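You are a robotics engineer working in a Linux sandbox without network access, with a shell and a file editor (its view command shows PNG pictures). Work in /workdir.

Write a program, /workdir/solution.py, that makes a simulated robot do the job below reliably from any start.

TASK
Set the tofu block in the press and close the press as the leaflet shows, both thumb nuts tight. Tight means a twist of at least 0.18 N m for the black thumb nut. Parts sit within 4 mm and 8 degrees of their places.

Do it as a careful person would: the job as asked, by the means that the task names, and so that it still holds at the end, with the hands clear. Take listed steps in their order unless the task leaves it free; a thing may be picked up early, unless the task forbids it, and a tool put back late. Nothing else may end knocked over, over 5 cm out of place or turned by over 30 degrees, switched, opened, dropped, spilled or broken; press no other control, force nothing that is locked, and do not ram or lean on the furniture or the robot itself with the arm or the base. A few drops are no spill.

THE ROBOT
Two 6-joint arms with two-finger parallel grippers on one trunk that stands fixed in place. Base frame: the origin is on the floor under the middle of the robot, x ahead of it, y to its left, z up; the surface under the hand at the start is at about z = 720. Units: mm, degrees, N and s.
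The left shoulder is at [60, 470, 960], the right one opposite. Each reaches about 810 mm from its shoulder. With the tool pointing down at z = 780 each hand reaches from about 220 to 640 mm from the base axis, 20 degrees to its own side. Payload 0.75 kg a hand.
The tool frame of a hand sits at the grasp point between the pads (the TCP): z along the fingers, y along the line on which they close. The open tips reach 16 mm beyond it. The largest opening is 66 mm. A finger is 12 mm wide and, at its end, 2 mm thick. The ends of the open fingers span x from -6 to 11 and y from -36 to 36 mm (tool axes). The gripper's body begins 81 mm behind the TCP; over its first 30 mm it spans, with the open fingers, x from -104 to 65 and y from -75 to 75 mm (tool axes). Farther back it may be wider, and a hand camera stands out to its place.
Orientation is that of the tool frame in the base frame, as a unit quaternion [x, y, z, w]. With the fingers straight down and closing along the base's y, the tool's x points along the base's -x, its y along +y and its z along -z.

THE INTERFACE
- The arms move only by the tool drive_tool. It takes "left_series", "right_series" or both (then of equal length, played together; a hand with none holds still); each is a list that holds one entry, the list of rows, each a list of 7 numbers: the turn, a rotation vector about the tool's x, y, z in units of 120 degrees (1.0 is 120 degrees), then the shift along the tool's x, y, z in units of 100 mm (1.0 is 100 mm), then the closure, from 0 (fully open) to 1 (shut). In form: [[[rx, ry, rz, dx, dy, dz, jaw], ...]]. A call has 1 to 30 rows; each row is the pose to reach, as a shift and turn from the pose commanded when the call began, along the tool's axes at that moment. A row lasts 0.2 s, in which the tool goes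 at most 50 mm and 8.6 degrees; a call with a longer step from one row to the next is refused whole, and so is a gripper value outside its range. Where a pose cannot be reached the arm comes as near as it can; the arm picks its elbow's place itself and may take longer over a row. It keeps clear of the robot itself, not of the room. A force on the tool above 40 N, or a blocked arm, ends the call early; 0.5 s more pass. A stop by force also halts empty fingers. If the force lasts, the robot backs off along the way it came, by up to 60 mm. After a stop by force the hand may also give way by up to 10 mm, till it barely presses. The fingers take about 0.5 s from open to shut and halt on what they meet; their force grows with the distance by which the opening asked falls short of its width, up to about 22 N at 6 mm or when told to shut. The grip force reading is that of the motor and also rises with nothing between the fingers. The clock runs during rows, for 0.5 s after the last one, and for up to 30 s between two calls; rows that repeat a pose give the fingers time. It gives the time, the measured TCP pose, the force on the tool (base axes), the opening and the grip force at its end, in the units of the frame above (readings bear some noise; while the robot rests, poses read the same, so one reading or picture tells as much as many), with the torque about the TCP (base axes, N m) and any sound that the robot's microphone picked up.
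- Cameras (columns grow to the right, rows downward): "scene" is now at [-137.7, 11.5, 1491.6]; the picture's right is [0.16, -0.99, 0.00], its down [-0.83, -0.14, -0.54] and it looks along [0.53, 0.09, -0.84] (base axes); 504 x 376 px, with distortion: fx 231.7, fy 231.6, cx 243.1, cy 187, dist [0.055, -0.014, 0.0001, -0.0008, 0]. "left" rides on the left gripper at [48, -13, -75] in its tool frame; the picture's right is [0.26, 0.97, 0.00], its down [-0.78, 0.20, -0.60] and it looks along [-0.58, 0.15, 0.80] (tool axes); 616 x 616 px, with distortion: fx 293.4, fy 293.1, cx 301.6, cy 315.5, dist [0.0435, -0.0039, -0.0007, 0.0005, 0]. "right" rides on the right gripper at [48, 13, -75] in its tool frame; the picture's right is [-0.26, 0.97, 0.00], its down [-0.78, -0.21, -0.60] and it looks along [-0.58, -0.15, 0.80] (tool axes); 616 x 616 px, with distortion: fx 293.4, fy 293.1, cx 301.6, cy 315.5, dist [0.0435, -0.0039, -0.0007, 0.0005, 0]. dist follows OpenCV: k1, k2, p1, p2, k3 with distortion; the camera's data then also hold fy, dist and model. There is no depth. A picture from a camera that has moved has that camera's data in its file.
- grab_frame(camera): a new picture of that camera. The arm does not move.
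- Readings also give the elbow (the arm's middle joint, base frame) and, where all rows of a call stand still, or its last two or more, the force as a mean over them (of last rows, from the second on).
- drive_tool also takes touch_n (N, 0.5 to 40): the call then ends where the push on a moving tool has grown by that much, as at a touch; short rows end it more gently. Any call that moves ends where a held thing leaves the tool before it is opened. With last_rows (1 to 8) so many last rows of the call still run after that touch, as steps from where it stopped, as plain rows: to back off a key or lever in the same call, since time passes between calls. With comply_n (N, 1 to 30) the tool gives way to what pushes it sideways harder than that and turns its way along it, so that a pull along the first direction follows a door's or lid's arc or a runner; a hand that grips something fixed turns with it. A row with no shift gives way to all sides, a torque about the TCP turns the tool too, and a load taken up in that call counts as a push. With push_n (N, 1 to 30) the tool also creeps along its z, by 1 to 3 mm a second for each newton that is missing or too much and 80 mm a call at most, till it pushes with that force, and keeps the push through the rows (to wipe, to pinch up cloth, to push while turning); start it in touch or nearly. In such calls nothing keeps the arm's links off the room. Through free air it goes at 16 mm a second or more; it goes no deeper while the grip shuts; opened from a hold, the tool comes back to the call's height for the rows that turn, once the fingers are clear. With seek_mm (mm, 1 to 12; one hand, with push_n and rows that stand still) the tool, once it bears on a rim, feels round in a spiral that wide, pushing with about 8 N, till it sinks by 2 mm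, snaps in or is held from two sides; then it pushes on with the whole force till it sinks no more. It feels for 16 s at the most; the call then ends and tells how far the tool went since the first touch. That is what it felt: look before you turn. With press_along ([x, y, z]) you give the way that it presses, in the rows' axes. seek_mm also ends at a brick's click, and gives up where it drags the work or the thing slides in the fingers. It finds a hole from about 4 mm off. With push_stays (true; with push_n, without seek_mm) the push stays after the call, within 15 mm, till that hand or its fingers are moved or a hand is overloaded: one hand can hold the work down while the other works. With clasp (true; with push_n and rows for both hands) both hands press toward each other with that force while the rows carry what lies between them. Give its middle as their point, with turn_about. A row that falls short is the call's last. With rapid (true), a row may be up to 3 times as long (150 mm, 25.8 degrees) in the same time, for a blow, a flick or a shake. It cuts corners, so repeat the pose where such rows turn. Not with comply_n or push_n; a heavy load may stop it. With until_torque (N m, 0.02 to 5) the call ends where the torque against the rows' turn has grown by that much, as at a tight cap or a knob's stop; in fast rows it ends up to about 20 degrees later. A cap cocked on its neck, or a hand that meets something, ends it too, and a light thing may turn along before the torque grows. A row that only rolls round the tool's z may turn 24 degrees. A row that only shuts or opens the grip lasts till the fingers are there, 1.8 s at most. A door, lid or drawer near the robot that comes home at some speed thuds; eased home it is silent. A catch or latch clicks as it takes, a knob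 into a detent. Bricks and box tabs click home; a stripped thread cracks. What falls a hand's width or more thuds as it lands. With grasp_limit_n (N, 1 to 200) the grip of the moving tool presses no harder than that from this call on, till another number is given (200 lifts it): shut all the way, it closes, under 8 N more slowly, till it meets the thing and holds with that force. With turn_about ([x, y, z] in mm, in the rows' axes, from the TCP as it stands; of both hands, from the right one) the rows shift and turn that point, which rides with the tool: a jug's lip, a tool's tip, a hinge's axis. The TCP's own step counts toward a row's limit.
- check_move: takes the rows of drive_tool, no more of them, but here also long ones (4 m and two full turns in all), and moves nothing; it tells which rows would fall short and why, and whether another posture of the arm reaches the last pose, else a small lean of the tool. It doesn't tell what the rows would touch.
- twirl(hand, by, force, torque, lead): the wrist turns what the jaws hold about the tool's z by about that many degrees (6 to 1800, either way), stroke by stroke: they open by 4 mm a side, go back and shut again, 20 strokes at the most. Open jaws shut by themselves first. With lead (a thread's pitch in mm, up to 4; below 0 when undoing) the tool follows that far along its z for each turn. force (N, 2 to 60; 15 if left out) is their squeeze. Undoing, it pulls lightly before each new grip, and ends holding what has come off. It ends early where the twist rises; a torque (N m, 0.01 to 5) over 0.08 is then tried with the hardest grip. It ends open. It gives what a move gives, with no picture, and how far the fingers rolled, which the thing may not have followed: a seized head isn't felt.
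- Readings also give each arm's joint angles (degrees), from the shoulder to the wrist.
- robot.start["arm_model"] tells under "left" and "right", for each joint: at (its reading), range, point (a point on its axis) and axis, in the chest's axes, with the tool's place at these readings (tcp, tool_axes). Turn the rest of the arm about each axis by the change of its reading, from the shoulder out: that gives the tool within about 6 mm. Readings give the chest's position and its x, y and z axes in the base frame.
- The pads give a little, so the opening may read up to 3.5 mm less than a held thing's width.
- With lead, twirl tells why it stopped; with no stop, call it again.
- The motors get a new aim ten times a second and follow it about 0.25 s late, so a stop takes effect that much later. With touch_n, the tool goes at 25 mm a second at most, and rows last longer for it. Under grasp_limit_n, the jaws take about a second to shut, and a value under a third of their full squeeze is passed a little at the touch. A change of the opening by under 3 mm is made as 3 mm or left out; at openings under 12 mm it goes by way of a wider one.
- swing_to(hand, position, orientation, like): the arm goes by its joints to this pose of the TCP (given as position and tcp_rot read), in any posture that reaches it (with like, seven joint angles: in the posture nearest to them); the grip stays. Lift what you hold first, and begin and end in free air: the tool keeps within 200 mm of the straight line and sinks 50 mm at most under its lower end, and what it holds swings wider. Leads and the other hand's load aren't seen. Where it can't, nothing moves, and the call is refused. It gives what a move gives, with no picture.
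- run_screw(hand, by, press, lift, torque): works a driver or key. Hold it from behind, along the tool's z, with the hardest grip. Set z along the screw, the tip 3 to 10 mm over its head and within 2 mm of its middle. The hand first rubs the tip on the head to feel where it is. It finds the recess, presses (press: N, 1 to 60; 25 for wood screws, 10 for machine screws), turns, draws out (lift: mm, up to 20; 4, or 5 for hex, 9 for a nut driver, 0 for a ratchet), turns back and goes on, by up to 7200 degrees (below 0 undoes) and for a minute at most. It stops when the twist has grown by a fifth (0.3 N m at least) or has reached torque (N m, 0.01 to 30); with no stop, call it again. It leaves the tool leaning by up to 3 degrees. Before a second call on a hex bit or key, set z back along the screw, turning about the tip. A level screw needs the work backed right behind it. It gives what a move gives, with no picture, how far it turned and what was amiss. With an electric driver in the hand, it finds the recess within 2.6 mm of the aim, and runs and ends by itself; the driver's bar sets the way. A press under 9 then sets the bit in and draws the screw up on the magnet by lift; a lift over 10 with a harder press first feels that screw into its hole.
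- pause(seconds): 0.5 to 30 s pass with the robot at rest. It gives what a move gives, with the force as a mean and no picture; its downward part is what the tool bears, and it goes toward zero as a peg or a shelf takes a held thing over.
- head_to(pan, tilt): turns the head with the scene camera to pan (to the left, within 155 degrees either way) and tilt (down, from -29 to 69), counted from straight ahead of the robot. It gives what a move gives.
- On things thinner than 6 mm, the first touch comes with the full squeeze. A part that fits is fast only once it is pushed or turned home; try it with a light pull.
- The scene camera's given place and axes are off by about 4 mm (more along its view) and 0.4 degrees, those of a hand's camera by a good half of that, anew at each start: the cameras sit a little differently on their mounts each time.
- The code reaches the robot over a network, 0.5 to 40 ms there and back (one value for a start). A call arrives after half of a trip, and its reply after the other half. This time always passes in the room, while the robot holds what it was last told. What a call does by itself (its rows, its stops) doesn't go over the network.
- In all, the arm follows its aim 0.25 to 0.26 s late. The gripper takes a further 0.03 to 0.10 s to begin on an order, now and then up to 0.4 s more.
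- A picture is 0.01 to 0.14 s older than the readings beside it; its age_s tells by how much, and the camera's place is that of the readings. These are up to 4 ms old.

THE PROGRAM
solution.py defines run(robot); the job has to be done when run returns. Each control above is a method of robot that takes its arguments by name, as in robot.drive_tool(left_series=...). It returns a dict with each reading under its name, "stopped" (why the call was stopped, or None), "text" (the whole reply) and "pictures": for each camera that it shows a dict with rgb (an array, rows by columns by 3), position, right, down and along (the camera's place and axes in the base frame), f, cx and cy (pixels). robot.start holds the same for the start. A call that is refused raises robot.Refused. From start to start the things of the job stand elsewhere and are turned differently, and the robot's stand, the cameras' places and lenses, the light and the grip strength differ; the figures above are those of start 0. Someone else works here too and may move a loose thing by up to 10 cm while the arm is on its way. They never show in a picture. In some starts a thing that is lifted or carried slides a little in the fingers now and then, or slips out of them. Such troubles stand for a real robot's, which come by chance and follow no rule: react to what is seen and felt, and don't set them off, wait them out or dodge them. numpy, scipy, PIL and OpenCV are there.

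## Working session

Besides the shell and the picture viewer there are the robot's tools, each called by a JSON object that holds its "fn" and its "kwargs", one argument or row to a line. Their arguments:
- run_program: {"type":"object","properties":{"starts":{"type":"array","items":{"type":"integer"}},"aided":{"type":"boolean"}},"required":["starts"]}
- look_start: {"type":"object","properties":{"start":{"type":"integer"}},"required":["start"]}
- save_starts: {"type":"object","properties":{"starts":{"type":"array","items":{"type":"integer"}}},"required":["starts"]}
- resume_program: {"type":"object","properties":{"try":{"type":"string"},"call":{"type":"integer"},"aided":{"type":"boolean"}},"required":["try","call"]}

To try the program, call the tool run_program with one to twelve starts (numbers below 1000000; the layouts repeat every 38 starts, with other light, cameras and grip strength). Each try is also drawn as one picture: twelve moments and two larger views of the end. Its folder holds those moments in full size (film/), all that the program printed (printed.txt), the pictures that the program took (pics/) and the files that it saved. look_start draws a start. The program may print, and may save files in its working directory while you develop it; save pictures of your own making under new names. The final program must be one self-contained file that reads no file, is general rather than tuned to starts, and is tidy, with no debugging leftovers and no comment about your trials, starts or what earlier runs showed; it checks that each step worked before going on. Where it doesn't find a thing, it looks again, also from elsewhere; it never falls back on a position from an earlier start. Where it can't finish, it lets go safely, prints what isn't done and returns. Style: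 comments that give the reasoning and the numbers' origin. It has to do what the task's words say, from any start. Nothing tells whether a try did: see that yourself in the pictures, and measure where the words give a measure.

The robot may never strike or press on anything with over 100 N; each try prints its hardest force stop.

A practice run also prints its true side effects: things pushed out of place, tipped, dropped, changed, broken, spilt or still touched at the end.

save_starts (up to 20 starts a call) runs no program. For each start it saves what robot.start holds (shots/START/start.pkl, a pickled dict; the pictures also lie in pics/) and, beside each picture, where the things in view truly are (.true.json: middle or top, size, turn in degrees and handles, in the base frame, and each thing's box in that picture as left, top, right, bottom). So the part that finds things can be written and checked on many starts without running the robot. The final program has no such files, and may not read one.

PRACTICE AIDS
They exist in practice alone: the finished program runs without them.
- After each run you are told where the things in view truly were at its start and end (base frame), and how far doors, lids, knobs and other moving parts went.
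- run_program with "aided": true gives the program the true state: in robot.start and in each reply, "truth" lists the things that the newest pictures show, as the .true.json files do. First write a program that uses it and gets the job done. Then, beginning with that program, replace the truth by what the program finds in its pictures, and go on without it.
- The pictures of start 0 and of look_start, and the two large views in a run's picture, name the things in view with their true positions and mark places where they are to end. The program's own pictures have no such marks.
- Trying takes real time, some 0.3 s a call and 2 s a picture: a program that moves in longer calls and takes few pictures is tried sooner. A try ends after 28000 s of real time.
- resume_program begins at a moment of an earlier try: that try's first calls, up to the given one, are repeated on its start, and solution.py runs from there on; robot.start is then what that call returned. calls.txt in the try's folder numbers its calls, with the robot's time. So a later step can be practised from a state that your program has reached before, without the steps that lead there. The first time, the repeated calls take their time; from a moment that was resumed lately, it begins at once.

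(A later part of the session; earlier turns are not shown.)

```bash
cd /workdir; sed -n 55,253p src/c_shapes.py; cat src/d_see.py
```

```text
        self.planes = np.r_[self.planes, np.unique(ConvexHull(points).equations.round(5), axis=0)]
        corners = np.concatenate(self.solids)
        self.low, self.high = corners.min(0), corners.max(0)

    def prism(self, outline, z0, z1):
        self.hull(np.r_[level(outline, z0), level(outline, z1)])

    def box(self, outline, z0, z1, uprights=True):
        self.loop(outline, z0)
        self.loop(outline, z1)
        if uprights:
            self.lines += zip(level(outline, z0), level(outline, z1))
        self.prism(outline, z0, z1)

    def edges(self, eye):
        """Start and end of each edge, with the rods' outlines as seen from the eye."""
        outlines = []
        for a, b, radius in self.rods:
            axis = unit(b - a)
            toward = eye - a - axis * ((eye - a) @ axis)
            near = min(radius / np.linalg.norm(toward), 1.0)
            aside = np.cross(axis, unit(toward)) * np.sqrt(1 - near * near)
            outlines += [np.array([a, b]) + radius * (near * unit(toward) + k * aside) for k in (1, -1)]
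        return np.array(self.lines + outlines)

    def cast(self, T, rays):
        """How far rays from the origin go till they hit the shape at the pose T."""
        eye, rays = inv(T)[:3, 3], rays @ T[:3, :3]
        middle = (self.low + self.high) / 2 - eye
        near = middle @ middle - np.maximum(rays @ middle, 0) ** 2 < np.sum((self.high - self.low) ** 2) / 4
        distance = np.full(len(rays), np.inf)
        if near.any():
            rate = rays[near] @ self.planes[:, :3].T + 1e-12
            t = -(self.planes[:, :3] @ eye + self.planes[:, 3]) / rate
            enter = np.maximum.reduceat(np.where(rate < 0, t, 0), self.firsts, axis=1)
            leave = np.minimum.reduceat(np.where(rate > 0, t, np.inf), self.firsts, axis=1)
            distance[near] = np.where(enter < leave, enter, np.inf).min(1)
        return distance

    def distance(self, points):
        """About how far the nearest of some points is from the solids (below 0: inside)."""
        points = points[np.all((points > self.low - 30) & (points < self.high + 30), axis=1)]
        return np.maximum.reduceat(points @ self.planes[:, :3].T + self.planes[:, 3], self.firsts, axis=1).min(initial=30)

    @cached_property
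    def cloud(self):
        """Points about 4 mm apart along the solids' edges and across their faces."""
        points = []
        for solid in self.solids:
            for triangle in solid[ConvexHull(solid).simplices]:
                points += [np.linspace(a, b, 2 + int(np.linalg.norm(b - a) / 4)) for a, b in zip(triangle, triangle[[1, 2, 0]])]
        points = np.concatenate(points)
        return points[np.unique((points / 3).round(), axis=0, return_index=True)[1]]


def gap(a, T, b, U):
    """Room between the shape a at the pose T and the shape b at U, up to 30 mm."""
    if np.linalg.norm(T[:3, 3] - U[:3, 3]) > 30 + sum(np.linalg.norm(np.maximum(-s.low, s.high)) for s in (a, b)):
        return 30
    return min(a.distance(apply(inv(T) @ U, b.cloud)), b.distance(apply(inv(U) @ T, a.cloud)))


def rests_shape():
    """The two rests of the cross bar, in the frame of the board on which they are fixed."""
    s = Shape(DARK)
    for x in (180, 270):
        s.box(rectangle(5, 30, x, 30), 9, 19)
    return s


def board_shape():
    s = rests_shape()
    s.box(rounded(340, 165, 16), 1.4, 9, uprights=False)
    return s


def base_shape():
    s = Shape(GREEN, toned_below=20)                        # the posts above that are steel
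    outline, rim = rounded(100, 58, 8), 18.6
    s.loop(outline, 1)
    s.loop(outline, rim)
    s.loop(rounded(96.1, 54.1, 1.5), rim)
    s.prism(outline, 0, FLOOR)
    for k in (1, -1):
        s.prism(outline[k * outline[:, 0] > 95], 0, rim)
        s.prism(outline[k * outline[:, 1] > 53], 0, rim)
        x = k * POST_X
        s.rod((x, 0, 14), (x, 0, 105), 4)
        s.loop(circle(3, x, n=12), 106)
        s.hull(np.r_[level(circle(3.9, x, n=12), 0), level(circle(3.9, x, n=12), 105), level(circle(3, x, n=12), 106)])
        s.loop(circle(7.7, x), 14)
        s.prism(circle(7.7, x, n=12), 0, 14)
        for a, b, *middle in ((2.9, 16, k * 57, 0), (10, 2.9, k * 34, 37), (10, 2.9, k * 34, -37)):       # the chamfered ribs
            s.box(rectangle(a, b, *middle), 6.5, 12.8)
            s.hull(np.r_[level(rectangle(a, b, *middle), 12.8), level(rectangle(a - 2, b - 2, *middle), 14.8)])
    return s


def basket_shape():
    s = Shape(LIGHT)
    wall, slot, sill, top = 2.85, 16.1, 14, 46
    s.loop(rectangle(53, 33), FOOT)
    s.lines += zip(level(rectangle(53, 33), FOOT), level(rectangle(53, 33), top))
    s.prism(rectangle(53, 33), FOOT, 4)
    for x in span(36, 18):                                  # the drain slots
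        s.loop(rectangle(1.55, 21.9, x), 4)
    for k in (1, -1):
        s.prism(rectangle(wall / 2, 33, k * (53 - wall / 2)), FOOT, top)
        s.prism(rectangle(53, wall / 2, 0, k * (33 - wall / 2)), FOOT, sill)
        for j in (1, -1):
            s.prism(rectangle((53 - slot) / 2, wall / 2, k * (53 + slot) / 2, j * (33 - wall / 2)), FOOT, top)
        for x, y in ((53, 33), (53 - wall, 33 - wall)):
            half = [(0, y, sill), (k * slot, y, sill), (k * slot, y, top), (k * x, y, top)]
            s.path(half + [(a, -b, c) for a, b, c in half[::-1]])
    return s


def tofu_shape(width=56):
    s = Shape(CREAM)
    r = 2.4
    corners = rectangle(48 - r, width / 2 - r)
    for a, b in zip(corners, np.roll(corners, -1, 0)):
        s.rod((*a, r), (*b, r), r)
        s.rod((*a, 36 - r), (*b, 36 - r), r)
        s.rod((*a, r), (*a, 36 - r), r)
    ways = grid(*[(-1, 0, 1)] * 3)
    s.hull((np.r_[level(corners, r), level(corners, 36 - r)][:, None] + r * unit(ways)).reshape(-1, 3))
    return s


def plate_shape():
    s = Shape(GREEN)
    s.box(rectangle(49.1, 29.1), 1, 6)
    s.box(rectangle(29.7, 7.7), 6, 27.3)
    return s


def bar_shape():
    s = Shape(WOOD)
    s.box(rectangle(94, 15), FOOT, 12)
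    for k in (1, -1):
        s.loop(circle(5, k * POST_X), 12)
    return s


def collar_shape():
    s = Shape(LIGHT, shaded_below=9)                        # its wall may be darker than the table
    s.box(circle(12.08, n=32), FOOT, 10, uprights=False)
    s.loop(circle(4.5), 10)
    s.loop(circle(4.5), FOOT)
    s.rod((0, 0, FOOT), (0, 0, 10), 12.08)
    return s


def nut_shape():
    """A knob with six lobes on a round boss; its x points at a dale between two lobes."""
    s = Shape(DARK)
    ring = circle(1, n=48)
    radius = 17 - 0.95 * np.cos(np.arange(48) * np.pi / 4)[:, None]
    s.loop(ring * radius, 8)
    s.loop(ring * radius, 20.7)
    s.loop(ring * (radius - 1.9), 23.2)
    s.loop(circle(11.7), FOOT)
    s.loop(circle(4.2), FOOT)
    s.rod((0, 0, FOOT), (0, 0, 8), 11.7)
    for x, y in circle(13, n=12)[1::2]:
        s.rod((x, y, 8), (x, y, 20.7), 5)
        s.hull(np.r_[level(circle(4.9, x, y, 12), 8), level(circle(4.9, x, y, 12), 20.7), level(circle(3, x, y, 12), 23.2)])
    s.hull(np.r_[level(circle(15.9), 8), level(circle(15.9), 20.7), level(circle(14), 23.2)])
    s.prism(circle(11.6), FOOT, 8)
    return s


def fingers_shape(opening):
    """Both fingers in the tool's frame: a thin wedge each, with a knuckle behind it."""
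    s = Shape(DARK)
    tip, toe, heel = (8.07, 2.36, 15.75), (8.07, 0, 15.75), (-1.7, 0, 15.75)
    ridge, back = (18.28, 24.16, -35), (-23.76, 6.08, -45.2)
    wedge = [tip, toe, heel, ridge, (18.3, 5.5, -35), (-29, 7.4, -59), (-29, 27, -59), (18, 7.4, -59), (18, 27, -59)]
    knuckle = [(x, y, z) for y in (7, 27.5) for x, z in
               ((18.5, -37), (25.2, -44.5), (27.3, -50), (26.5, -55), (19, -61), (18, -81), (-22, -81), (-22, -59))]
    for side in (1, -1):
        def placed(points):
            return (np.array(points, float) + [0, opening / 2, 0]) * [1, side, 1]

        s.path(placed([ridge, tip]))
        s.path(placed([toe, heel, back]))
        s.hull(placed(wedge))
        s.hull(placed(knuckle))
    return s


@cache
def hand_shape(opening):
    """The fingers with the gripper's body, as the robot's description bounds it."""
    s = fingers_shape(opening)
    s.prism(rectangle(84.5, 75, -19.5), -111, -81)
    s.prism(rectangle(22, 36, 48), -100, -62)               # the camera, on either hand
    return s


# ---------------------------------------------------------------- fitting a shape to a picture

class Picture:
    """A picture, with the poses (in the camera's frame) of all that may hide something in it."""

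    def __init__(self, data):
        self.image = cv2.GaussianBlur(data['rgb'].astype(np.float32), (0, 0), 0.6)
        self.image *= 125 / np.percentile(self.image[::4, ::4], 60)
        self.log = np.log(self.image + 12)
        some = self.log[::4, ::4].reshape(-1, 3)
        balanced = self.log - np.median(some - some.mean(1, keepdims=True), axis=0)
        self.hue = np.maximum(balanced.max(2) - balanced.min(2) - 0.12, 0)
        self.focal, self.centre = np.array([data['f'], data['fy']]), np.array([data['cx'], data['cy']])
        self.dist = data['dist']
        self.size = np.array(self.image.shape[1::-1])
        self.blocks, self.rises = [], {}

    def project(self, points):
        depth = np.maximum(points[..., 2], 1.0)
        x, y = np.clip(points[..., 0] / depth, -2, 2), np.clip(points[..., 1] / depth, -2, 2)
        k1, k2, p1, p2 = self.dist[:4]
        r2 = x * x + y * y
        gain = 1 + k1 * r2 + k2 * r2 * r2
        return self.centre + self.focal * np.stack([x * gain + 2 * p1 * x * y + p2 * (r2 + 2 * x * x),
                                                    y * gain + p1 * (r2 + 2 * y * y) + 2 * p2 * x * y], -1)

    def inside(self, pixels, margin=4):
        return np.all((pixels > margin) & (pixels < self.size - 1 - margin), axis=-1)

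    def hidden(self, rays, tone=None):
        """How far the rays go till something else (of that colour) is in their way."""
        return np.min([np.full(len(rays), np.inf)] + [shape.cast(T, rays) for shape, T in self.blocks
                                                      if tone is None or np.array_equal(tone, shape.tone)], axis=0)

    def samples(self, shape, T, gap=4):
        """Points on the edges that can be seen, about gap pixels apart: in the shape's frame, as
        pixels, with the edge's normal in the picture, whether it is part of the thing's outline, and
        the side (1, -1) to which the thing's colour should rise there (0 if there is no telling)."""
        edges = shape.edges(inv(T)[:3, 3])
        ends = apply(T, edges)
        length = np.linalg.norm(edges[:, 1] - edges[:, 0], axis=1) * self.focal[0] / np.maximum(ends[:, :, 2].mean(1), 60)
        total = np.cumsum(length)
        along = np.arange(gap / 2, total[-1], gap)
        which = np.searchsorted(total, along)
        way = edges[which, 1] - edges[which, 0]
        own = edges[which, 1] - way * ((total[which] - along) / length[which])[:, None]
        points = apply(T, own)
        keep = (points[:, 2] > 15) & self.inside(self.project(points))
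        own, points, which, way = own[keep], points[keep], which[keep], unit(way[keep]) @ T[:3, :3].T
        pixels = self.project(points)
        normals = unit(self.project(points + 0.1 * way) - pixels)[:, ::-1] * [-1, 1]
        aside = unit(np.cross(points, way))
        aside *= np.sign(np.sum((self.project(points + 0.1 * aside) - pixels) * normals, axis=1))[:, None]

        # A ray just to each side of the edge tells what lies there.
        distance = np.linalg.norm(points, axis=1)
        step = aside * np.maximum(0.35, distance / 400)[:, None]
        rays = unit(np.r_[points + step, points - step])
        wide = unit(np.r_[points + 4 * step, points - 4 * step])
        mine, others = shape.cast(T, rays).reshape(2, -1), self.hidden(wide).reshape(2, -1)
        beyond = mine.max(0) - distance
        keep = (others.min(0) > distance - 4) & (beyond > np.where(which < len(shape.lines), -0.8, 4))
        side = np.isfinite(mine[0]).astype(int) - np.isfinite(mine[1])
        on_like = np.isfinite(others) & (self.hidden(wide, shape.tone).reshape(2, -1) == others)
        toned = ~np.where(side > 0, on_like[1], on_like[0]) & (own[:, 2] < shape.toned_below)
        return own[keep], pixels[keep], normals[keep], side[keep] != 0, (side * toned)[keep]

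    def feature(self, tone):
        """How much of a thing's colour each pixel has, whatever the strength of the light."""
        colour = self.log @ np.array(tone, np.float32)
        return colour - self.hue if tone[0] == tone[1] == tone[2] else colour      # white and black have no hue

    def mottle(self, T, height):
        """How unevenly bright a palm's breadth about the pose T is, at some height over it."""
        pixels = self.project(apply(T, level(grid(span(36, 3), span(18, 3)), height)))
        columns, rows = np.clip(pixels, 0, self.size - 1).astype(int).T
        return np.ptp(np.percentile(self.log[rows, columns].mean(1), [10, 90]))

    def rates(self, T, own, normals):
        """How far edge points go along their normals in the picture as the shape shifts and turns."""
        points = apply(T, own)
        rate = normals * self.focal / points[:, 2:]
        rate = np.c_[rate, -np.sum(rate * points[:, :2], axis=1) / points[:, 2]] @ T[:3, :3]
        return np.c_[rate, np.radians(np.cross(own, rate))]

    def rise(self, tone, blur):
        """Which way a thing's colour rises at each pixel; of length 1 where it does so steeply."""
        key = (*tone, round(blur, 1))
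        if key not in self.rises:
            smooth = cv2.GaussianBlur(self.feature(tone), (0, 0), blur)
            rise = np.dstack([cv2.Sobel(smooth, -1, 1, 0), cv2.Sobel(smooth, -1, 0, 1)]) * blur / 3
            self.rises = dict([*self.rises.items()][-5:] + [(key, rise / (np.linalg.norm(rise, axis=2, keepdims=True) + 0.06))])
        return self.rises[key]

    def scan(self, shape, T, moves, blur, costs=0, plain=0):
        """Of some small moves from the pose T, the one that lays the shape's outline best on a rise
        of its colour, and its other edges, weighted by plain, on any step in brightness.
        Returns a score (1 at most) and the pose."""
        own, _, normals, _, side = self.samples(shape, T, 2 * blur)
        count = np.count_nonzero(side) + plain * np.count_nonzero(side == 0)
        if count < 5:
            return 0, None

        def across(which, tone):
            points = apply(T, own[which] + moves[:, None, :3] + np.cross(np.radians(moves[:, None, 3:]), own[which]))
            found = cv2.remap(self.rise(tone, blur), self.project(points).astype(np.float32), None, cv2.INTER_LINEAR)
            return np.sum(found * normals[which], axis=2)

        score = across(side != 0, shape.tone) @ side[side != 0] if side.any() else 0
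        if plain and not side.all():
            score = score + plain * np.abs(across(side == 0, (0, 1, 0))).sum(1)
        score = score / (count + 3) - costs
        return (score.max(), T @ from_six(moves[score.argmax()])) if score.max() > 0 else (0, None)

    def near(self, shape, T, spread, plain):
        """Scan for a shape about the pose T, as far as the covariance of that pose allows: along
        the four ways in which its doubt shows most in the picture, from coarse to fine."""
        own, _, normals, outline, _ = self.samples(shape, T, 5)
        if outline.sum() < 6:
            return None
        root = np.linalg.cholesky(spread)
        rates = self.rates(T, own, normals) @ root
        ways = np.linalg.svd(rates, full_matrices=False)[2][:4]
        pixels, ways = np.mean((rates @ ways.T) ** 4, axis=0) ** 0.25, ways @ root.T
        halves, centre = 3 * pixels + 1, np.zeros(4)
        while True:
            step = max(1.0, halves.max() / 12, halves.prod() ** 0.25 / 4)
            sigmas = centre + grid(*[span(half, step) for half in halves]) / pixels
            _, best = self.scan(shape, T, sigmas @ ways, 1.2 * step, 0.01 * np.sum(sigmas ** 2, axis=1), plain)
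            if best is None or step < 1.6:
                return best
            centre = np.linalg.lstsq(ways.T, to_six(inv(T) @ best), rcond=None)[0]
            halves = np.minimum(halves, 2 * step)

    def climb(self, shape, T, doubt):
        """Scan for a shape that may be off in all six ways, by ever smaller moves at random."""
        middle = pose((shape.low + shape.high) / 2)
        size = np.linalg.norm(shape.high - shape.low) * self.focal[0] / np.linalg.norm((T @ middle)[:3, 3])
        moves = np.random.default_rng(0).normal(size=(2000, 6)) * doubt
        moves[:, :3] -= np.cross(np.radians(moves[:, 3:]), middle[:3, 3])
        for scale in 0.8 ** np.arange(10):
            score, best = self.scan(shape, T, np.r_[moves * scale, np.zeros((1, 6))], max(0.8, 0.02 * size * scale), plain=0.5)
            T = T if best is None else best
        return T

    def strays(self, shape, T):
        """Share of the picture's edges within a shape's outline that none of its own explains."""
        points = apply(T, shape.cloud)
        slants = np.clip(points[:, :2] / points[:, 2:], -1.2, 1.2)
        rays = unit(level(grid(*[np.arange(a, b, 1.5 / self.focal[0]) for a, b in zip(slants.min(0), slants.max(0))]), 1))
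        pixels = self.project(100 * rays[shape.cast(T, rays) < self.hidden(rays)])
        pixels = pixels[self.inside(pixels)]
        columns, rows = pixels.round().astype(int).T
        steep = np.maximum(np.linalg.norm(self.rise((0, 1, 0), 1)[rows, columns], axis=1) - 0.5, 0)
        apart = KDTree(self.samples(shape, T, 2)[1]).query(pixels)[0]
        return steep @ (apart > 2.5 + 0.5 * self.focal[0] / points[:, 2].mean()) / (steep.sum() + 1)

    def snap(self, shape, pixels, normals, side, reach):
        """Offset along each normal to the likeliest edge in the picture, and whether there is one."""
        steps = np.arange(-reach - 1, reach + 1.01, 0.5)
        profile = 0
        for k in (-1, 0, 1):
            grid = (pixels + k * normals[:, ::-1] * [1, -1])[:, None] + steps[:, None] * normals[:, None]
            profile = profile + cv2.remap(self.image, grid.astype(np.float32), None, cv2.INTER_LINEAR,
                                          borderMode=cv2.BORDER_REPLICATE) / 3
        change = profile[:, 2:] - profile[:, :-2]
        toned = (np.log(profile[:, 2:] + 12) - np.log(profile[:, :-2] + 12)) @ shape.tone * side[:, None]
        strength = np.linalg.norm(change, axis=2)
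        if np.ptp(shape.tone):
            strength += 100 * np.maximum(toned, 0)
        else:                                               # black or white: before a colour, the loss of hue tells as well
            hue = cv2.remap(self.hue, (pixels[:, None] + steps[:, None] * normals[:, None]).astype(np.float32), None, cv2.INTER_LINEAR)
            toned = np.maximum(toned, (hue[:, :-2] - hue[:, 2:]) * side[:, None] - 0.03)
        a, b, c = strength[:, :-2], strength[:, 1:-1], strength[:, 2:]
        right_way = (side[:, None] == 0) | (toned[:, 1:-1] > 0.008)
        offset = steps[2:-2] + 0.25 * (a - c) / np.minimum(a - 2 * b + c, -1e-6)
        score = np.where((b >= a) & (b > c) & (b > 4.5) & right_way,
                         np.sqrt(b) * np.exp(-(np.clip(offset, -99, 99) / reach) ** 2), 0)
        best = np.arange(len(score)), score.argmax(1)
        return offset[best], score[best] > 0

    def fit(self, shape, expected, spread, T, reaches=(6, 4, 3, 2)):
        """Pose of a shape near T whose edges best match the picture, given where it is expected and the
        covariance of that. Also returns the information that the picture holds on the pose, and the
        share of the edges that matched. None if too little of it is in view."""
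        stiffness = np.linalg.inv(spread)
        for reach in reaches:
            own, pixels, normals, outline, side = self.samples(shape, T, 3 if reach < 4 else 5)
            if outline.sum() < 10:
                return None
            offset, found = self.snap(shape, pixels, normals, side * (own[:, 2] > shape.shaded_below), reach)
            if reach > 4:
                found &= outline
            goal = pixels + normals * (offset * found)[:, None]
            for _ in range(4):
                points = apply(T, own)
                miss = np.sum((self.project(points) - goal) * normals, axis=1)
                rate = self.rates(T, own, normals)
                # Neighbours err alike, so many points count less than their number; the shapes
                # are true to about 0.2 mm, which matters close by.
                weight = found / (1 + (miss / (0.25 * reach)) ** 2) / (0.5 + (0.2 * self.focal[0] / points[:, 2]) ** 2)
                weight *= 150 / (150 + found.sum())
                information = rate.T @ (rate * weight[:, None])
                T = T @ from_six(-np.linalg.solve(information + stiffness, rate.T @ (weight * miss)
                                                  + stiffness @ to_six(inv(expected) @ T)))
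        good = found & (np.abs(miss) < 0.7 + 0.2 * self.focal[0] / points[:, 2])
        return T, information, 0.75 * good[outline].mean() + 0.25 * good.mean()

    def match(self, shape, expected, spread):
        """The best of the fits from several starts. Long edges match wherever a thing lies along
        them, so each fit is also tried from where a fine scan along the thing's length leads."""
        fits, shifts = [], span(min(3 * np.sqrt(spread[0, 0]) + 1, 12), 0.4)
        for plain in (0.6, 0):
            start = self.near(shape, expected, spread, plain)
            first = start is not None and self.fit(shape, expected, spread, start)
            if first:
                _, slid = self.scan(shape, first[0], grid(shifts, [0], [0], [0], [0], [0]), 1, plain=1)
                moved = slid is not None and np.linalg.norm((slid - first[0])[:3, 3]) > 0.9
                fits += filter(None, [first, moved and self.fit(shape, expected, spread, slid, (3, 2))])
            if any(matched > 0.9 for *_, matched in fits):
                break
        return max(fits, key=lambda fit: fit[2], default=None)
```

```bash
cd /workdir; cat src/e_world.py
```

```text
# ---------------------------------------------------------------- where things and hands truly are

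TABLE, BOARD_TOP = 720.0, 729.0
RESTS = rests_shape()
# Shape, and the turn after which the thing looks the same (0: any).
KINDS = {'board': (board_shape, 360), 'base': (base_shape, 180), 'bar': (bar_shape, 180), 'basket': (basket_shape, 180),
         'tofu': (tofu_shape, 180), 'plate': (plate_shape, 180), 'nut': (nut_shape, 60), 'collar': (collar_shape, 0)}

# The other ways in which a thing can lie on a flat top, as a turn about one of its axes.
LIES = {'bar': [('x', 90)], 'tofu': [('x', 90)], 'collar': [('x', 90)], 'basket': [('x', 90), ('y', 90), ('x', 180)],
        'plate': [('x', 135), ('y', 133), ('x', 180)], 'nut': [('y', 58), ('y', 90), ('y', 180)]}

# An arm's errors and their standard deviations: the joints' zeros, the part of these that changes
# from pose to pose, the sag under the arm's weight, and the camera's seat on the hand.
ZERO, SLACK, SAG, SEAT = slice(0, 6), slice(6, 12), slice(12, 18), slice(18, 24)
ARM_DOUBT = np.array([1, 1.5, 1.5, 2.5, 2.5, 2.5] + [0.12, 0.15, 0.2, 0.2, 0.2, 0.2]
                     + [0, 0.5, 0.5, 0.5, 0.5, 0] + [2.5, 2, 3, 0.25, 0.25, 0.25])

# How far a load may shift and turn about the fingertips (tool axes): as the fingers shut on it,
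# from one picture to the next, and when it slides. The flat pads leave it free in their plane, and give a little.
SEIZED, CARRIED, SLID = [1.5, 2, 1.5, 1.5, 3, 4], [0.5, 0.1, 0.5, 0.15, 1, 0.15], [5, 0.7, 5, 3.5, 10, 1.5]
PROPPED = [6, 6, 6, 10, 10, 10]                             # the doubt about a thing that may lean on something
TIP = np.array([2.0, 0, 15.75])                             # the middle between the fingertips


class Thing:
    def __init__(self, kind, first):
        self.kind, self.slot = kind, slice(first, first + 6)
        self.shape, self.period = KINDS[kind][0](), KINDS[kind][1]
        self.T = None                                       # pose in the parent's frame, once it is found
        self.parent = None                                  # None for the room, an arm, or another thing
        self.seen, self.matched = False, 0.0                # in the newest picture, and the share of its edges that matched
        self.sure = False                                   # a hand camera has confirmed it
        self.tumbled = False                                # it may lie anyhow, not only upright
        self.post = None                                    # once it is in the press: -1 or 1 on a post, else 0
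        self.came_from = self.bound_for = None              # where it was last taken up, and where it was to go
        self.width = 0                                      # where it was last gripped
        self.twists = []                                    # what a nut has withstood, step by step (N m)

    def proof(self):
        """The share of its edges that must match: more at first sight than where it is known or was
        put. The tofu's bare outline all but fits the basket, too."""
        return 0.62 if self.sure or self.parent else 0.85 if self.kind == 'tofu' else 0.72

    def lying(self, R):
        """Its pose when turned by R, with its middle over the origin and its lowest point at height 0."""
        points = self.shape.cloud @ R.T
        return pose(-np.r_[(points.min(0) + points.max(0))[:2] / 2, points[:, 2].min()], R)


class World:
    """A Kalman filter over the arms' errors and the things' poses, fed by the hand cameras."""

    def __init__(self, robot):
        self.robot = robot
        self.left, self.right = self.arms = [Arm(robot, 'left'), Arm(robot, 'right')]
        kinds = ['base', 'board', 'bar', 'plate', 'tofu', 'basket', 'nut', 'nut', 'collar', 'collar']
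        self.things = [Thing(kind, 48 + 6 * n) for n, kind in enumerate(kinds)]
        self.base, self.board, self.bar, self.plate, self.tofu, self.basket = self.things[:6]
        self.nuts, self.collars = self.things[6:8], self.things[8:]
        self.x = np.zeros(48 + 6 * len(kinds))
        self.P = np.diag(np.r_[ARM_DOUBT, ARM_DOUBT, np.zeros(6 * len(kinds))] ** 2)
        for n, arm in enumerate(self.arms):
            data = robot.start['pictures'][arm.side]
            axes = Rotation.from_matrix(np.c_[data['right'], data['down'], data['along']]).as_matrix()
            arm.slot, arm.looked_from = slice(24 * n, 24 * n + 24), arm.q
            arm.seat = inv(forward(arm.side, arm.q)) @ pose(data['position'], axes)

    # -- poses

    def joint_error(self, arm, q, x=None):
        e = (self.x if x is None else x)[arm.slot]
        return e[ZERO] + e[SLACK] + e[SAG] * gravity(q)

    def reached(self, arm, q, x=None):
        """Where the tool truly is at some readings of the joints."""
        return forward(arm.side, q + self.joint_error(arm, q, x))

    def tool(self, arm, x=None):
        return self.reached(arm, arm.q, x)

    def camera(self, arm, x=None):
        return self.tool(arm, x) @ from_six((self.x if x is None else x)[arm.slot][SEAT]) @ arm.seat

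    def where(self, body, x=None):
        if body is None or isinstance(body, Arm):
            return np.eye(4) if body is None else self.tool(body, x)
        return self.where(body.parent, x) @ body.T @ from_six((self.x if x is None else x)[body.slot])

    def known(self):
        return [thing for thing in self.things if thing.T is not None]

    def loose(self):
        return [thing for thing in self.known() if thing.parent is None and thing not in (self.base, self.board)]

    def put(self, thing, T, doubt, parent=None):
        """Start anew on a thing: it is at T in the room, give or take doubt, and moves with parent."""
        thing.parent, thing.T = parent, inv(self.where(parent)) @ T
        self.x[thing.slot], self.P[thing.slot], self.P[:, thing.slot] = 0, 0, 0
        self.loosen(thing, doubt)

    def loosen(self, thing, doubt):
        """Add to the doubt about a thing's shifts along and turns about the room's axes."""
        rate = np.kron(np.eye(2), self.where(thing)[:3, :3].T) * doubt
        self.P[thing.slot, thing.slot] += rate @ rate.T

    def slide(self, load, doubt):
        about = inv(load.T) @ pose(TIP)
        rate = slopes(lambda v: to_six(about @ from_six(v) @ inv(about)), np.zeros(6)) * doubt
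        self.P[load.slot, load.slot] += rate @ rate.T

    # -- the filter

    def linear(self, arm, body):
        """A body's pose in an arm's camera, how that changes with the filter's state, and its covariance."""
        T = inv(self.camera(arm)) @ self.where(body)
        used, link = set(range(arm.slot.start, arm.slot.stop)), body
        while link is not None:
            used |= set(range(link.slot.start, link.slot.stop))
            link = None if isinstance(link, Arm) else link.parent
        rate = np.zeros((6, len(self.x)))
        for k in used:
            x = self.x.copy()
            x[k] += 0.01
            rate[:, k] = to_six(inv(T) @ inv(self.camera(arm, x)) @ self.where(body, x)) / 0.01
        return T, rate, rate @ self.P @ rate.T + 1e-6 * np.eye(6)

    def measure(self, picture, arm, body, shape, start=None, least=0.62):
        """Fit a body in the picture. If its edges match, and the pose is a likely one, learn from it."""
        expected, rate, spread = self.linear(arm, body)
        result = picture.match(shape, expected, spread) if start is None else picture.fit(shape, expected, spread, start, (5, 4, 3, 2))
        if result is None:
            return False
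        T, information, matched = result
        change = to_six(inv(expected) @ T)
        if body in self.things:
            # A thing has much the same outline either way up. The tofu's edges are too faint for this test.
            if body.tumbled and body.parent not in self.arms and body is not self.tofu:
                matched -= max(0, picture.strays(shape, T) - 0.3)
            if body.tumbled and body.parent is None:
                matched -= 0.15 * max(0, self.sunk(body, self.camera(arm) @ T) - 3)
            body.matched = matched
        if matched < least or change @ np.linalg.solve(spread, change) > 40:
            return False
        before = self.x.copy()
        for again in range(3):
            self.x = before + self.P @ rate.T @ np.linalg.solve(spread, change + rate @ (self.x - before))
            if np.abs(change).max() < 1.5:
                break
            expected, rate, spread = self.linear(arm, body)
            change = to_six(inv(expected) @ T)
        gain = self.P @ rate.T
        self.P -= gain @ np.linalg.solve(np.eye(6) + information @ spread, information) @ gain.T
        self.P = (self.P + self.P.T) / 2
        for thing in self.known():
            thing.T = thing.T @ from_six(self.x[thing.slot])
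            self.x[thing.slot] = 0
        return True

    def calibrate(self, arm, data):
        """Find the camera's seat from the outline of the open fingers."""
        picture, fingers = Picture(data), fingers_shape(arm.opening)
        T = inv(self.camera(arm)) @ self.tool(arm)
        _, start = picture.scan(fingers, T, grid(span(7, 0.7), span(6, 0.7), span(9, 1), [0], [0], [0]), 2)
        return self.measure(picture, arm, arm, fingers, start, 0.8)

    def stage(self, picture, arm, thing, riders=True):
        """Tell the picture what may hide the thing, with or without what rides on it."""
        view = inv(self.camera(arm))
        picture.blocks = [(picture.fingers, view @ self.tool(arm))] + [
            (other.shape, view @ self.where(other)) for other in self.known()
            if (other.sure or other.parent) and other not in (thing, self.board) and (riders or other.parent is not thing)]

    def forget(self, arm):
        """Between pictures the arm's slack changes as far as the arm has moved. All else is let
        drift a little, so that the filter gets over a wrong match."""
        keep = 0.9 * np.exp(-np.abs(arm.q - arm.looked_from).max() / 25)
        arm.looked_from, (zero, slack) = arm.q, (np.arange(len(self.x))[arm.slot][part] for part in (ZERO, SLACK))
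        self.x[slack] *= keep
        self.P[slack] *= keep
        self.P[:, slack] *= keep
        self.P[slack, slack] += (1 - keep ** 2) * ARM_DOUBT[SLACK] ** 2
        self.P[zero, zero] += 0.02 ** 2
        for thing in self.things:
            thing.seen, thing.matched = False, 0.0
            if thing.parent is arm:
                self.slide(thing, CARRIED)
            elif thing.T is not None:
                self.loosen(thing, [0.1, 0.1, 0, 0, 0, 0.03])

    def shifted(self, picture, arm, thing):
        """Does the load or the base match clearly better if it is taken to have slid?"""
        kept = self.P.copy()
        if thing.parent is arm:
            self.slide(thing, SLID)
        else:
            self.loosen(thing, [3, 3, 0, 0, 0, 2])
        if self.measure(picture, arm, thing, thing.shape, least=max(0.62, thing.matched + 0.08)):
            return True
        self.P = kept
        return False

    def follow_up(self, picture, arm, things):
        """Match some known things, the plain matches first, as they steady the doubtful ones.
        Returns how well that explains the picture."""
        for good in (0.85, 0):
            for thing in things:
                if not thing.seen and self.large(picture, thing, inv(self.camera(arm)) @ self.where(thing)):
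                    self.stage(picture, arm, thing)
                    watched = thing.parent is arm or (thing is self.base and thing.sure and thing.matched)
                    thing.seen = bool(not good and watched and self.shifted(picture, arm, thing)) or self.measure(
                        picture, arm, thing, thing.shape, least=max(good, thing.proof()))
                    thing.sure |= thing.seen
        return sum(thing.matched - 0.7 for thing in things if thing.seen)

    def observe(self, arm, data):
        """Take in a picture. The first match sways all the others, so if the base leaves no
        room for the board, the board gets a turn at being first."""
        def snapshot():
            return self.x.copy(), self.P.copy(), [dict(vars(thing)) for thing in self.things]

        def restore(x, P, things):
            self.x, self.P = x, P
            for thing, own in zip(self.things, things):
                vars(thing).update(own)

        self.forget(arm)
        picture = Picture(data)
        picture.fingers = fingers_shape(arm.opening)
        before, merit = snapshot(), self.follow_up(picture, arm, self.known())
        if self.base.seen and self.board.matched and not self.board.seen:
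            first = snapshot()
            restore(*before)
            if self.follow_up(picture, arm, sorted(self.known(), key=lambda thing: thing is not self.board)) < merit + 0.2:
                restore(*first)
        return picture

    # -- finding things

    def findable(self, thing):
        """The base stands out most; it leads to the board, and that to all else."""
        return thing is self.base or (self.base if thing is self.board else self.board).T is not None

    def resting(self, thing, place, yaw):
        """The poses in which a thing may lie about a place, each with its doubt."""
        x, y = place[:2]
        if thing is self.board:
            return [(flat(x, y, TABLE, yaw), [4, 4, 0.1, 0.02, 0.02, 1])]
        if thing is self.base:
            return [(flat(x, y, BOARD_TOP, yaw), [8, 8, 0.1, 0.03, 0.03, 8])]
        if thing is self.bar:                               # on its rests, or beside them
            return [(flat(x, y, BOARD_TOP + 9, yaw), [8, 8, 3, 0.5, 0.5, 8])]
        in_base = self.within(self.base, place) if thing.tumbled else -np.inf
        floor = [(flat(x, y, BOARD_TOP + FLOOR + 1, yaw), [8, 8, 0.5, 0.3, 0.3, 8])] if in_base > 4 else []
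        if in_base > 12:
            return floor
        outward = -unit(slopes(lambda p: self.within(self.board, p[None]), place)[0])
        over = -self.within(self.board, place)
        radius = np.max(apply(flat(0, 0, 0, yaw), thing.shape.cloud[thing.shape.cloud[:, 2] < 3]) @ outward)
        found = [(flat(x, y, z, yaw), [8, 8, 0.3, 0.2, 0.2, 8])
                 for z, fits in ((BOARD_TOP, over < 8), (TABLE, over > radius - 8)) if fits]
        if -8 < over < radius + 8:                          # tipped over the board's edge, with its rim on the table
            sine = (BOARD_TOP - TABLE) / (radius + np.clip(over, 3, radius))
            tipped = from_six(np.r_[x, y, TABLE + radius * sine, np.cross([0, 0, 1], outward) * np.degrees(np.arcsin(sine))])
            found.append((tipped @ flat(0, 0, 0, yaw), [8, 8, 3, 6, 6, 8]))
        return found + floor

    def within(self, thing, points):
        """How far points lie within the outline of the board or the base."""
        return np.min(thing.shape.high[:2] - np.abs(apply(inv(self.where(thing)), points)[..., :2]), axis=-1)

    def room(self, thing, T):
        """Room between a thing at T and the nearest other one."""
        others = [(other.shape, self.where(other)) for other in self.known() if other.sure and other not in (thing, self.board)]
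        return min(gap(thing.shape, T, *other) for other in others + [(RESTS, self.where(self.board))])

    def sunk(self, thing, T):
        """How deep a thing at T would be in another one, or in what it lies on."""
        points = apply(T, thing.shape.cloud)
        ground = np.select([self.within(under, points) > 3 for under in (self.base, self.board)], [BOARD_TOP + FLOOR, BOARD_TOP], TABLE)
        return max(np.max(ground - points[:, 2]), -1.5 * self.room(thing, T))

    def blobs(self, picture, view, thing):
        """Places where a patch of the thing's size and colour stands out, each with how plainly."""
        core = thing.shape.high[1]
        radius = np.linalg.norm(thing.shape.high[:2]) if thing.period > 60 else core
        cell = 4.0 if radius > 90 else 2.5
        xs, ys = 430 + span(270, cell), span(300 if thing is self.base else 560, cell)
        points = level(grid(xs, ys), BOARD_TOP + min(thing.shape.high[2] / 2, 20))
        seen = apply(view, points)
        pixels = picture.project(seen)
        valid = picture.inside(pixels)
        valid[valid] = picture.hidden(unit(seen[valid])) > np.linalg.norm(seen[valid], axis=1) + (-20 if thing.tumbled else 25)
        valid = cv2.erode(valid.reshape(len(xs), -1).astype(np.float32), np.ones((5, 5)))
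        colour = cv2.remap(picture.feature(thing.shape.tone), pixels.reshape(len(xs), -1, 2).astype(np.float32), None, cv2.INTER_LINEAR)

        # Keep only what is narrower than the thing, with board and table each on its own level.
        square, parts = np.ones((2 * int((1.3 * core + 8) / cell) + 1,) * 2), [valid > 0]
        if self.board.T is not None:
            eye = inv(view)[:3, 3]
            inside = self.within(self.board, eye + (points - eye) * (BOARD_TOP - eye[2]) / (points[0, 2] - eye[2])).reshape(valid.shape)
            parts = [(valid > 0) & (inside > 0), (valid > 0) & (inside <= 0)]
        ground = [cv2.dilate(cv2.erode(np.where(part, cv2.GaussianBlur(colour, (0, 0), 1), 9), square), square) for part in parts]
        x, y = np.meshgrid(span(1.2 * radius + 14, cell), span(1.2 * radius + 14, cell))
        r = np.hypot(x, y)

        def contrast(values, core, inner, outer):
            """How far a patch stands out from each side of a ring; a strip does so from two only."""
            def mean(where):
                kernel = where.astype(np.float32) / where.sum()
                share = cv2.filter2D(valid, -1, kernel, borderType=cv2.BORDER_CONSTANT)
                return cv2.filter2D(values * valid, -1, kernel, borderType=cv2.BORDER_CONSTANT) / (share + 1e-3), share

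            middle, share = mean(r <= core)
            sides = [mean((r > inner) & (r < outer) & (a > 2 * np.abs(b))) for a, b in ((x, y), (-x, y), (y, x), (-y, x))]
            return np.maximum(middle - np.max([value * (part > 0.2) for value, part in sides], axis=0), 0) * share * (share > 0.45)

        score = contrast(np.select(parts, [np.maximum(colour - g, 0) for g in ground]), core, 1.1 * radius + 4, 1.2 * radius + 14)
        if thing.kind == 'collar':                          # on a light top, its dark hole shows best
            score += 0.5 * contrast(cv2.dilate(colour, np.ones((7, 7))) - colour, 3.6, 6, 11)
        if self.board.T is not None:                        # the leaflet and other tables lie beyond these bounds
            own = apply(inv(self.where(self.board)), points)
            score *= np.all(np.abs(own[:, :2]) < [460, 190], axis=1).reshape(score.shape)
        peaks = (score == cv2.dilate(score, np.ones((13, 13)))) & (score > 0.015)
        return sorted(zip(score[peaks], points[peaks.ravel()]), key=lambda pair: -pair[0])[:6 if thing.tumbled and thing.period < 180 else 4]

    def candidates(self, picture, view, thing):
        """Score, pose and doubt of each place at which the picture seems to show a thing, the best first."""
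        if thing is self.board:                             # the press stands on it, both along the table
            places, reach, size = [(1, self.where(self.base)[:3, 3])], 150, 150
            yaws = np.arange(-96, -83, 1)
        elif thing is self.base and thing.T is not None:    # it has been moved; its ends must not be mixed up
            places, reach, size = [(1, self.where(thing)[:3, 3])], 125, 230
            yaws = yaw_of(self.where(thing)) + span(60, 4)
        else:
            size = 2 * np.linalg.norm(thing.shape.high[:2])
            places, reach = self.blobs(picture, view, thing), 0.25 * size + 2
            yaws = np.arange(0, thing.period or 1, 5 if thing.period > 60 else 10)
        lies = [(np.eye(4), yaws)]
        if thing.tumbled:
            lies += [(thing.lying(turn(*lie)), yaws if lie[1] == 180 else range(0, 360, 10)) for lie in LIES[thing.kind]]
            reach += 5
        found = []
        for plain, place in places:
            pixel = np.linalg.norm(apply(view, place)) / picture.focal[0]
            blur = max(0.8, 0.02 * size / pixel)
            shifts = span(reach, 1.2 * blur * pixel)
            moves = grid(shifts, shifts, [0], [0], [0], [0])
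            for n, (lie, headings) in enumerate(lies):
                moves_along = moves @ np.kron(np.eye(2), lie[:3, :3])
                scans = [(*picture.scan(thing.shape, view @ T @ lie, moves_along, blur, plain=0.5 * thing.tumbled), doubt)
                         for yaw in headings for T, doubt in self.resting(thing, place, yaw)]
                score, T, doubt = max(scans, key=lambda scan: scan[0])
                if T is not None:
                    doubts = [np.maximum(doubt, [0, 0, 1, 2, 2, 0]) if n else doubt]
                    if thing.tumbled and (n and thing.period or self.room(thing, inv(view) @ T) < 12):
                        doubts.append(PROPPED)
                    found += [(score * plain / (plain + 0.3), inv(view) @ T, doubt) for doubt in doubts]
        return sorted(found, key=lambda candidate: -candidate[0])

    def overview(self, data):
        """Find what is missing in a picture of the head camera. That is too coarse for a fit, and
        its errors of place and axes shift all that it finds alike."""
        picture = Picture(data)
        view = inv(pose(data['position'], np.c_[data['right'], data['down'], data['along']]))
        common = np.zeros((len(self.x), 2))
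        for thing in self.things:
            if thing.T is None and self.findable(thing):
                picture.blocks = [(other.shape, view @ self.where(other)) for other in self.known() if other is not self.board]
                for score, T, doubt in self.candidates(picture, view, thing):
                    # Both may look white, but the tofu's top is even, and the basket's is not.
                    rival = self.basket if picture.mottle(view @ T, 40) < 0.16 else self.tofu
                    if score > 0.07 and thing is not rival and not self.clashes(thing, T):
                        self.put(thing, T, [4, 4, *doubt[2:]])
                        common[thing.slot.start:thing.slot.start + 3] = T[:2, :3].T * [8, 6]
                        break
        self.P += common @ common.T

    def find(self, picture, arm, thing):
        """Search a hand camera's picture for a thing that isn't known, or isn't where it was. One
        that may lie anyhow half matches in several ways, so there the best match counts."""
        view, kept = inv(self.camera(arm)), (thing.T, thing.parent, thing.sure, thing.matched, self.P.copy())

        def guesses():
            if thing.post:                                  # on its post's axis, or else only nudged
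                yield self.where(thing), [0.2, 0.2, 3, 0.3, 0.3, 20], thing.parent
            elif thing.T is not None:
                upright = thing.parent is None and tilt_of(self.where(thing)) < 2
                yield self.where(thing), [5, 5, 0.3, 0.2, 0.2, 6] if upright else [5, 5, 3, 4, 4, 6], thing.parent
            self.stage(picture, arm, thing, riders=False)
            found = [(T, doubt) for score, T, doubt in self.candidates(picture, view, thing) if score > 0.05
                     and self.in_view(picture, thing, view @ T) > 0.6 and not any(other.sure for other in self.clashes(thing, T))]
            yield from [(inv(view) @ picture.climb(thing.shape, view @ T, doubt), [3] * 6, None) if doubt is PROPPED
                        else (T, doubt, None) for T, doubt in found[:16 if thing.period < 180 else 10]]

        def attempt(guess, least):
            """Whether a guess holds, and its merit. One that isn't upright has to match better. A collar
            that is free to tilt gains most, as that hides its foot, which seldom shows."""
            self.put(thing, *guess)
            self.stage(picture, arm, thing)
            handicap = 0.05 * (thing.tumbled and guess[1][3] > 1)
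            thing.sure, thing.matched = False, 0.0
            found, matched = self.measure(picture, arm, thing, thing.shape, least=max(least, thing.proof()) + handicap), thing.matched
            if not found:
                thing.T, thing.parent, thing.sure, thing.matched, self.P = *kept[:4], kept[4].copy()
            return found, matched - handicap - 0.2 * (thing.kind == 'collar' and guess[1][3] > 2)

        for guess in sorted(guesses(), key=lambda guess: attempt(guess, np.inf)[1])[-1:] if thing.tumbled else guesses():
            if attempt(guess, max(0.72, kept[3] + 0.05) if thing.seen else 0.72)[0]:
                thing.seen = thing.sure = True
                thing.post = thing.post if thing.parent else None
                for other in self.clashes(thing, self.where(thing)):
                    other.T = other.T if other.sure or other.parent or other is self.base else None
                for other in self.loose():                  # what lay there before has been pushed aside
                    if not other.seen and thing is not self.board and gap(thing.shape, self.where(thing), other.shape, self.where(other)) < -2:
                        other.sure = False
                return True
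        return False

    def review(self, picture, arm):
        """Search the picture for all loose things that are missing, or not where or as it should show them."""
        for thing in self.things:
            if thing.parent in self.arms or (thing.sure and thing.post is not None) or not self.findable(thing):
                continue
            self.stage(picture, arm, thing, riders=False)
            T = None if thing.T is None or thing is self.board else inv(self.camera(arm)) @ self.where(thing)
            due = T is not None and self.in_view(picture, thing, T) > 0.8
            if thing.seen:
                if thing.tumbled and due and thing.matched < 0.8:
                    self.find(picture, arm, thing)
            elif (due or not thing.sure) and not self.find(picture, arm, thing) and due and np.linalg.norm(T[:3, 3]) < 320:
                thing.T, thing.sure = thing.T if thing.sure or thing.parent or thing is self.base else None, False

    def large(self, picture, thing, T):
        """Does the thing, at the pose T in the camera, show large enough to be told?"""
        return thing.shape.high[1] * picture.focal[0] / np.linalg.norm(T[:3, 3]) > 7.5

    def in_view(self, picture, thing, T):
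        """Share of a thing's top, at the pose T in the camera, that the picture would show."""
        shape = thing.shape
        points = apply(T, level(grid(*np.linspace(shape.low, shape.high, 7).T[:2]), min(shape.high[2], 30)))
        return self.large(picture, thing, T) * np.mean(picture.inside(picture.project(points))
                                                       & (picture.hidden(unit(points)) > np.linalg.norm(points, axis=1)))

    def clashes(self, thing, T):
        """The known things in whose middle the thing would be at T."""
        def within(other):
            own = apply(inv(self.where(other)), T[:3, 3])
            return np.all(np.abs(own[:2]) < other.shape.high[:2] + 6) and -12 < own[2] < other.shape.high[2] - 3

        return [other for other in self.known() if self.board not in (thing, other) and thing not in (other, other.parent)
                and not (thing.tumbled and other is self.base) and within(other)]
```

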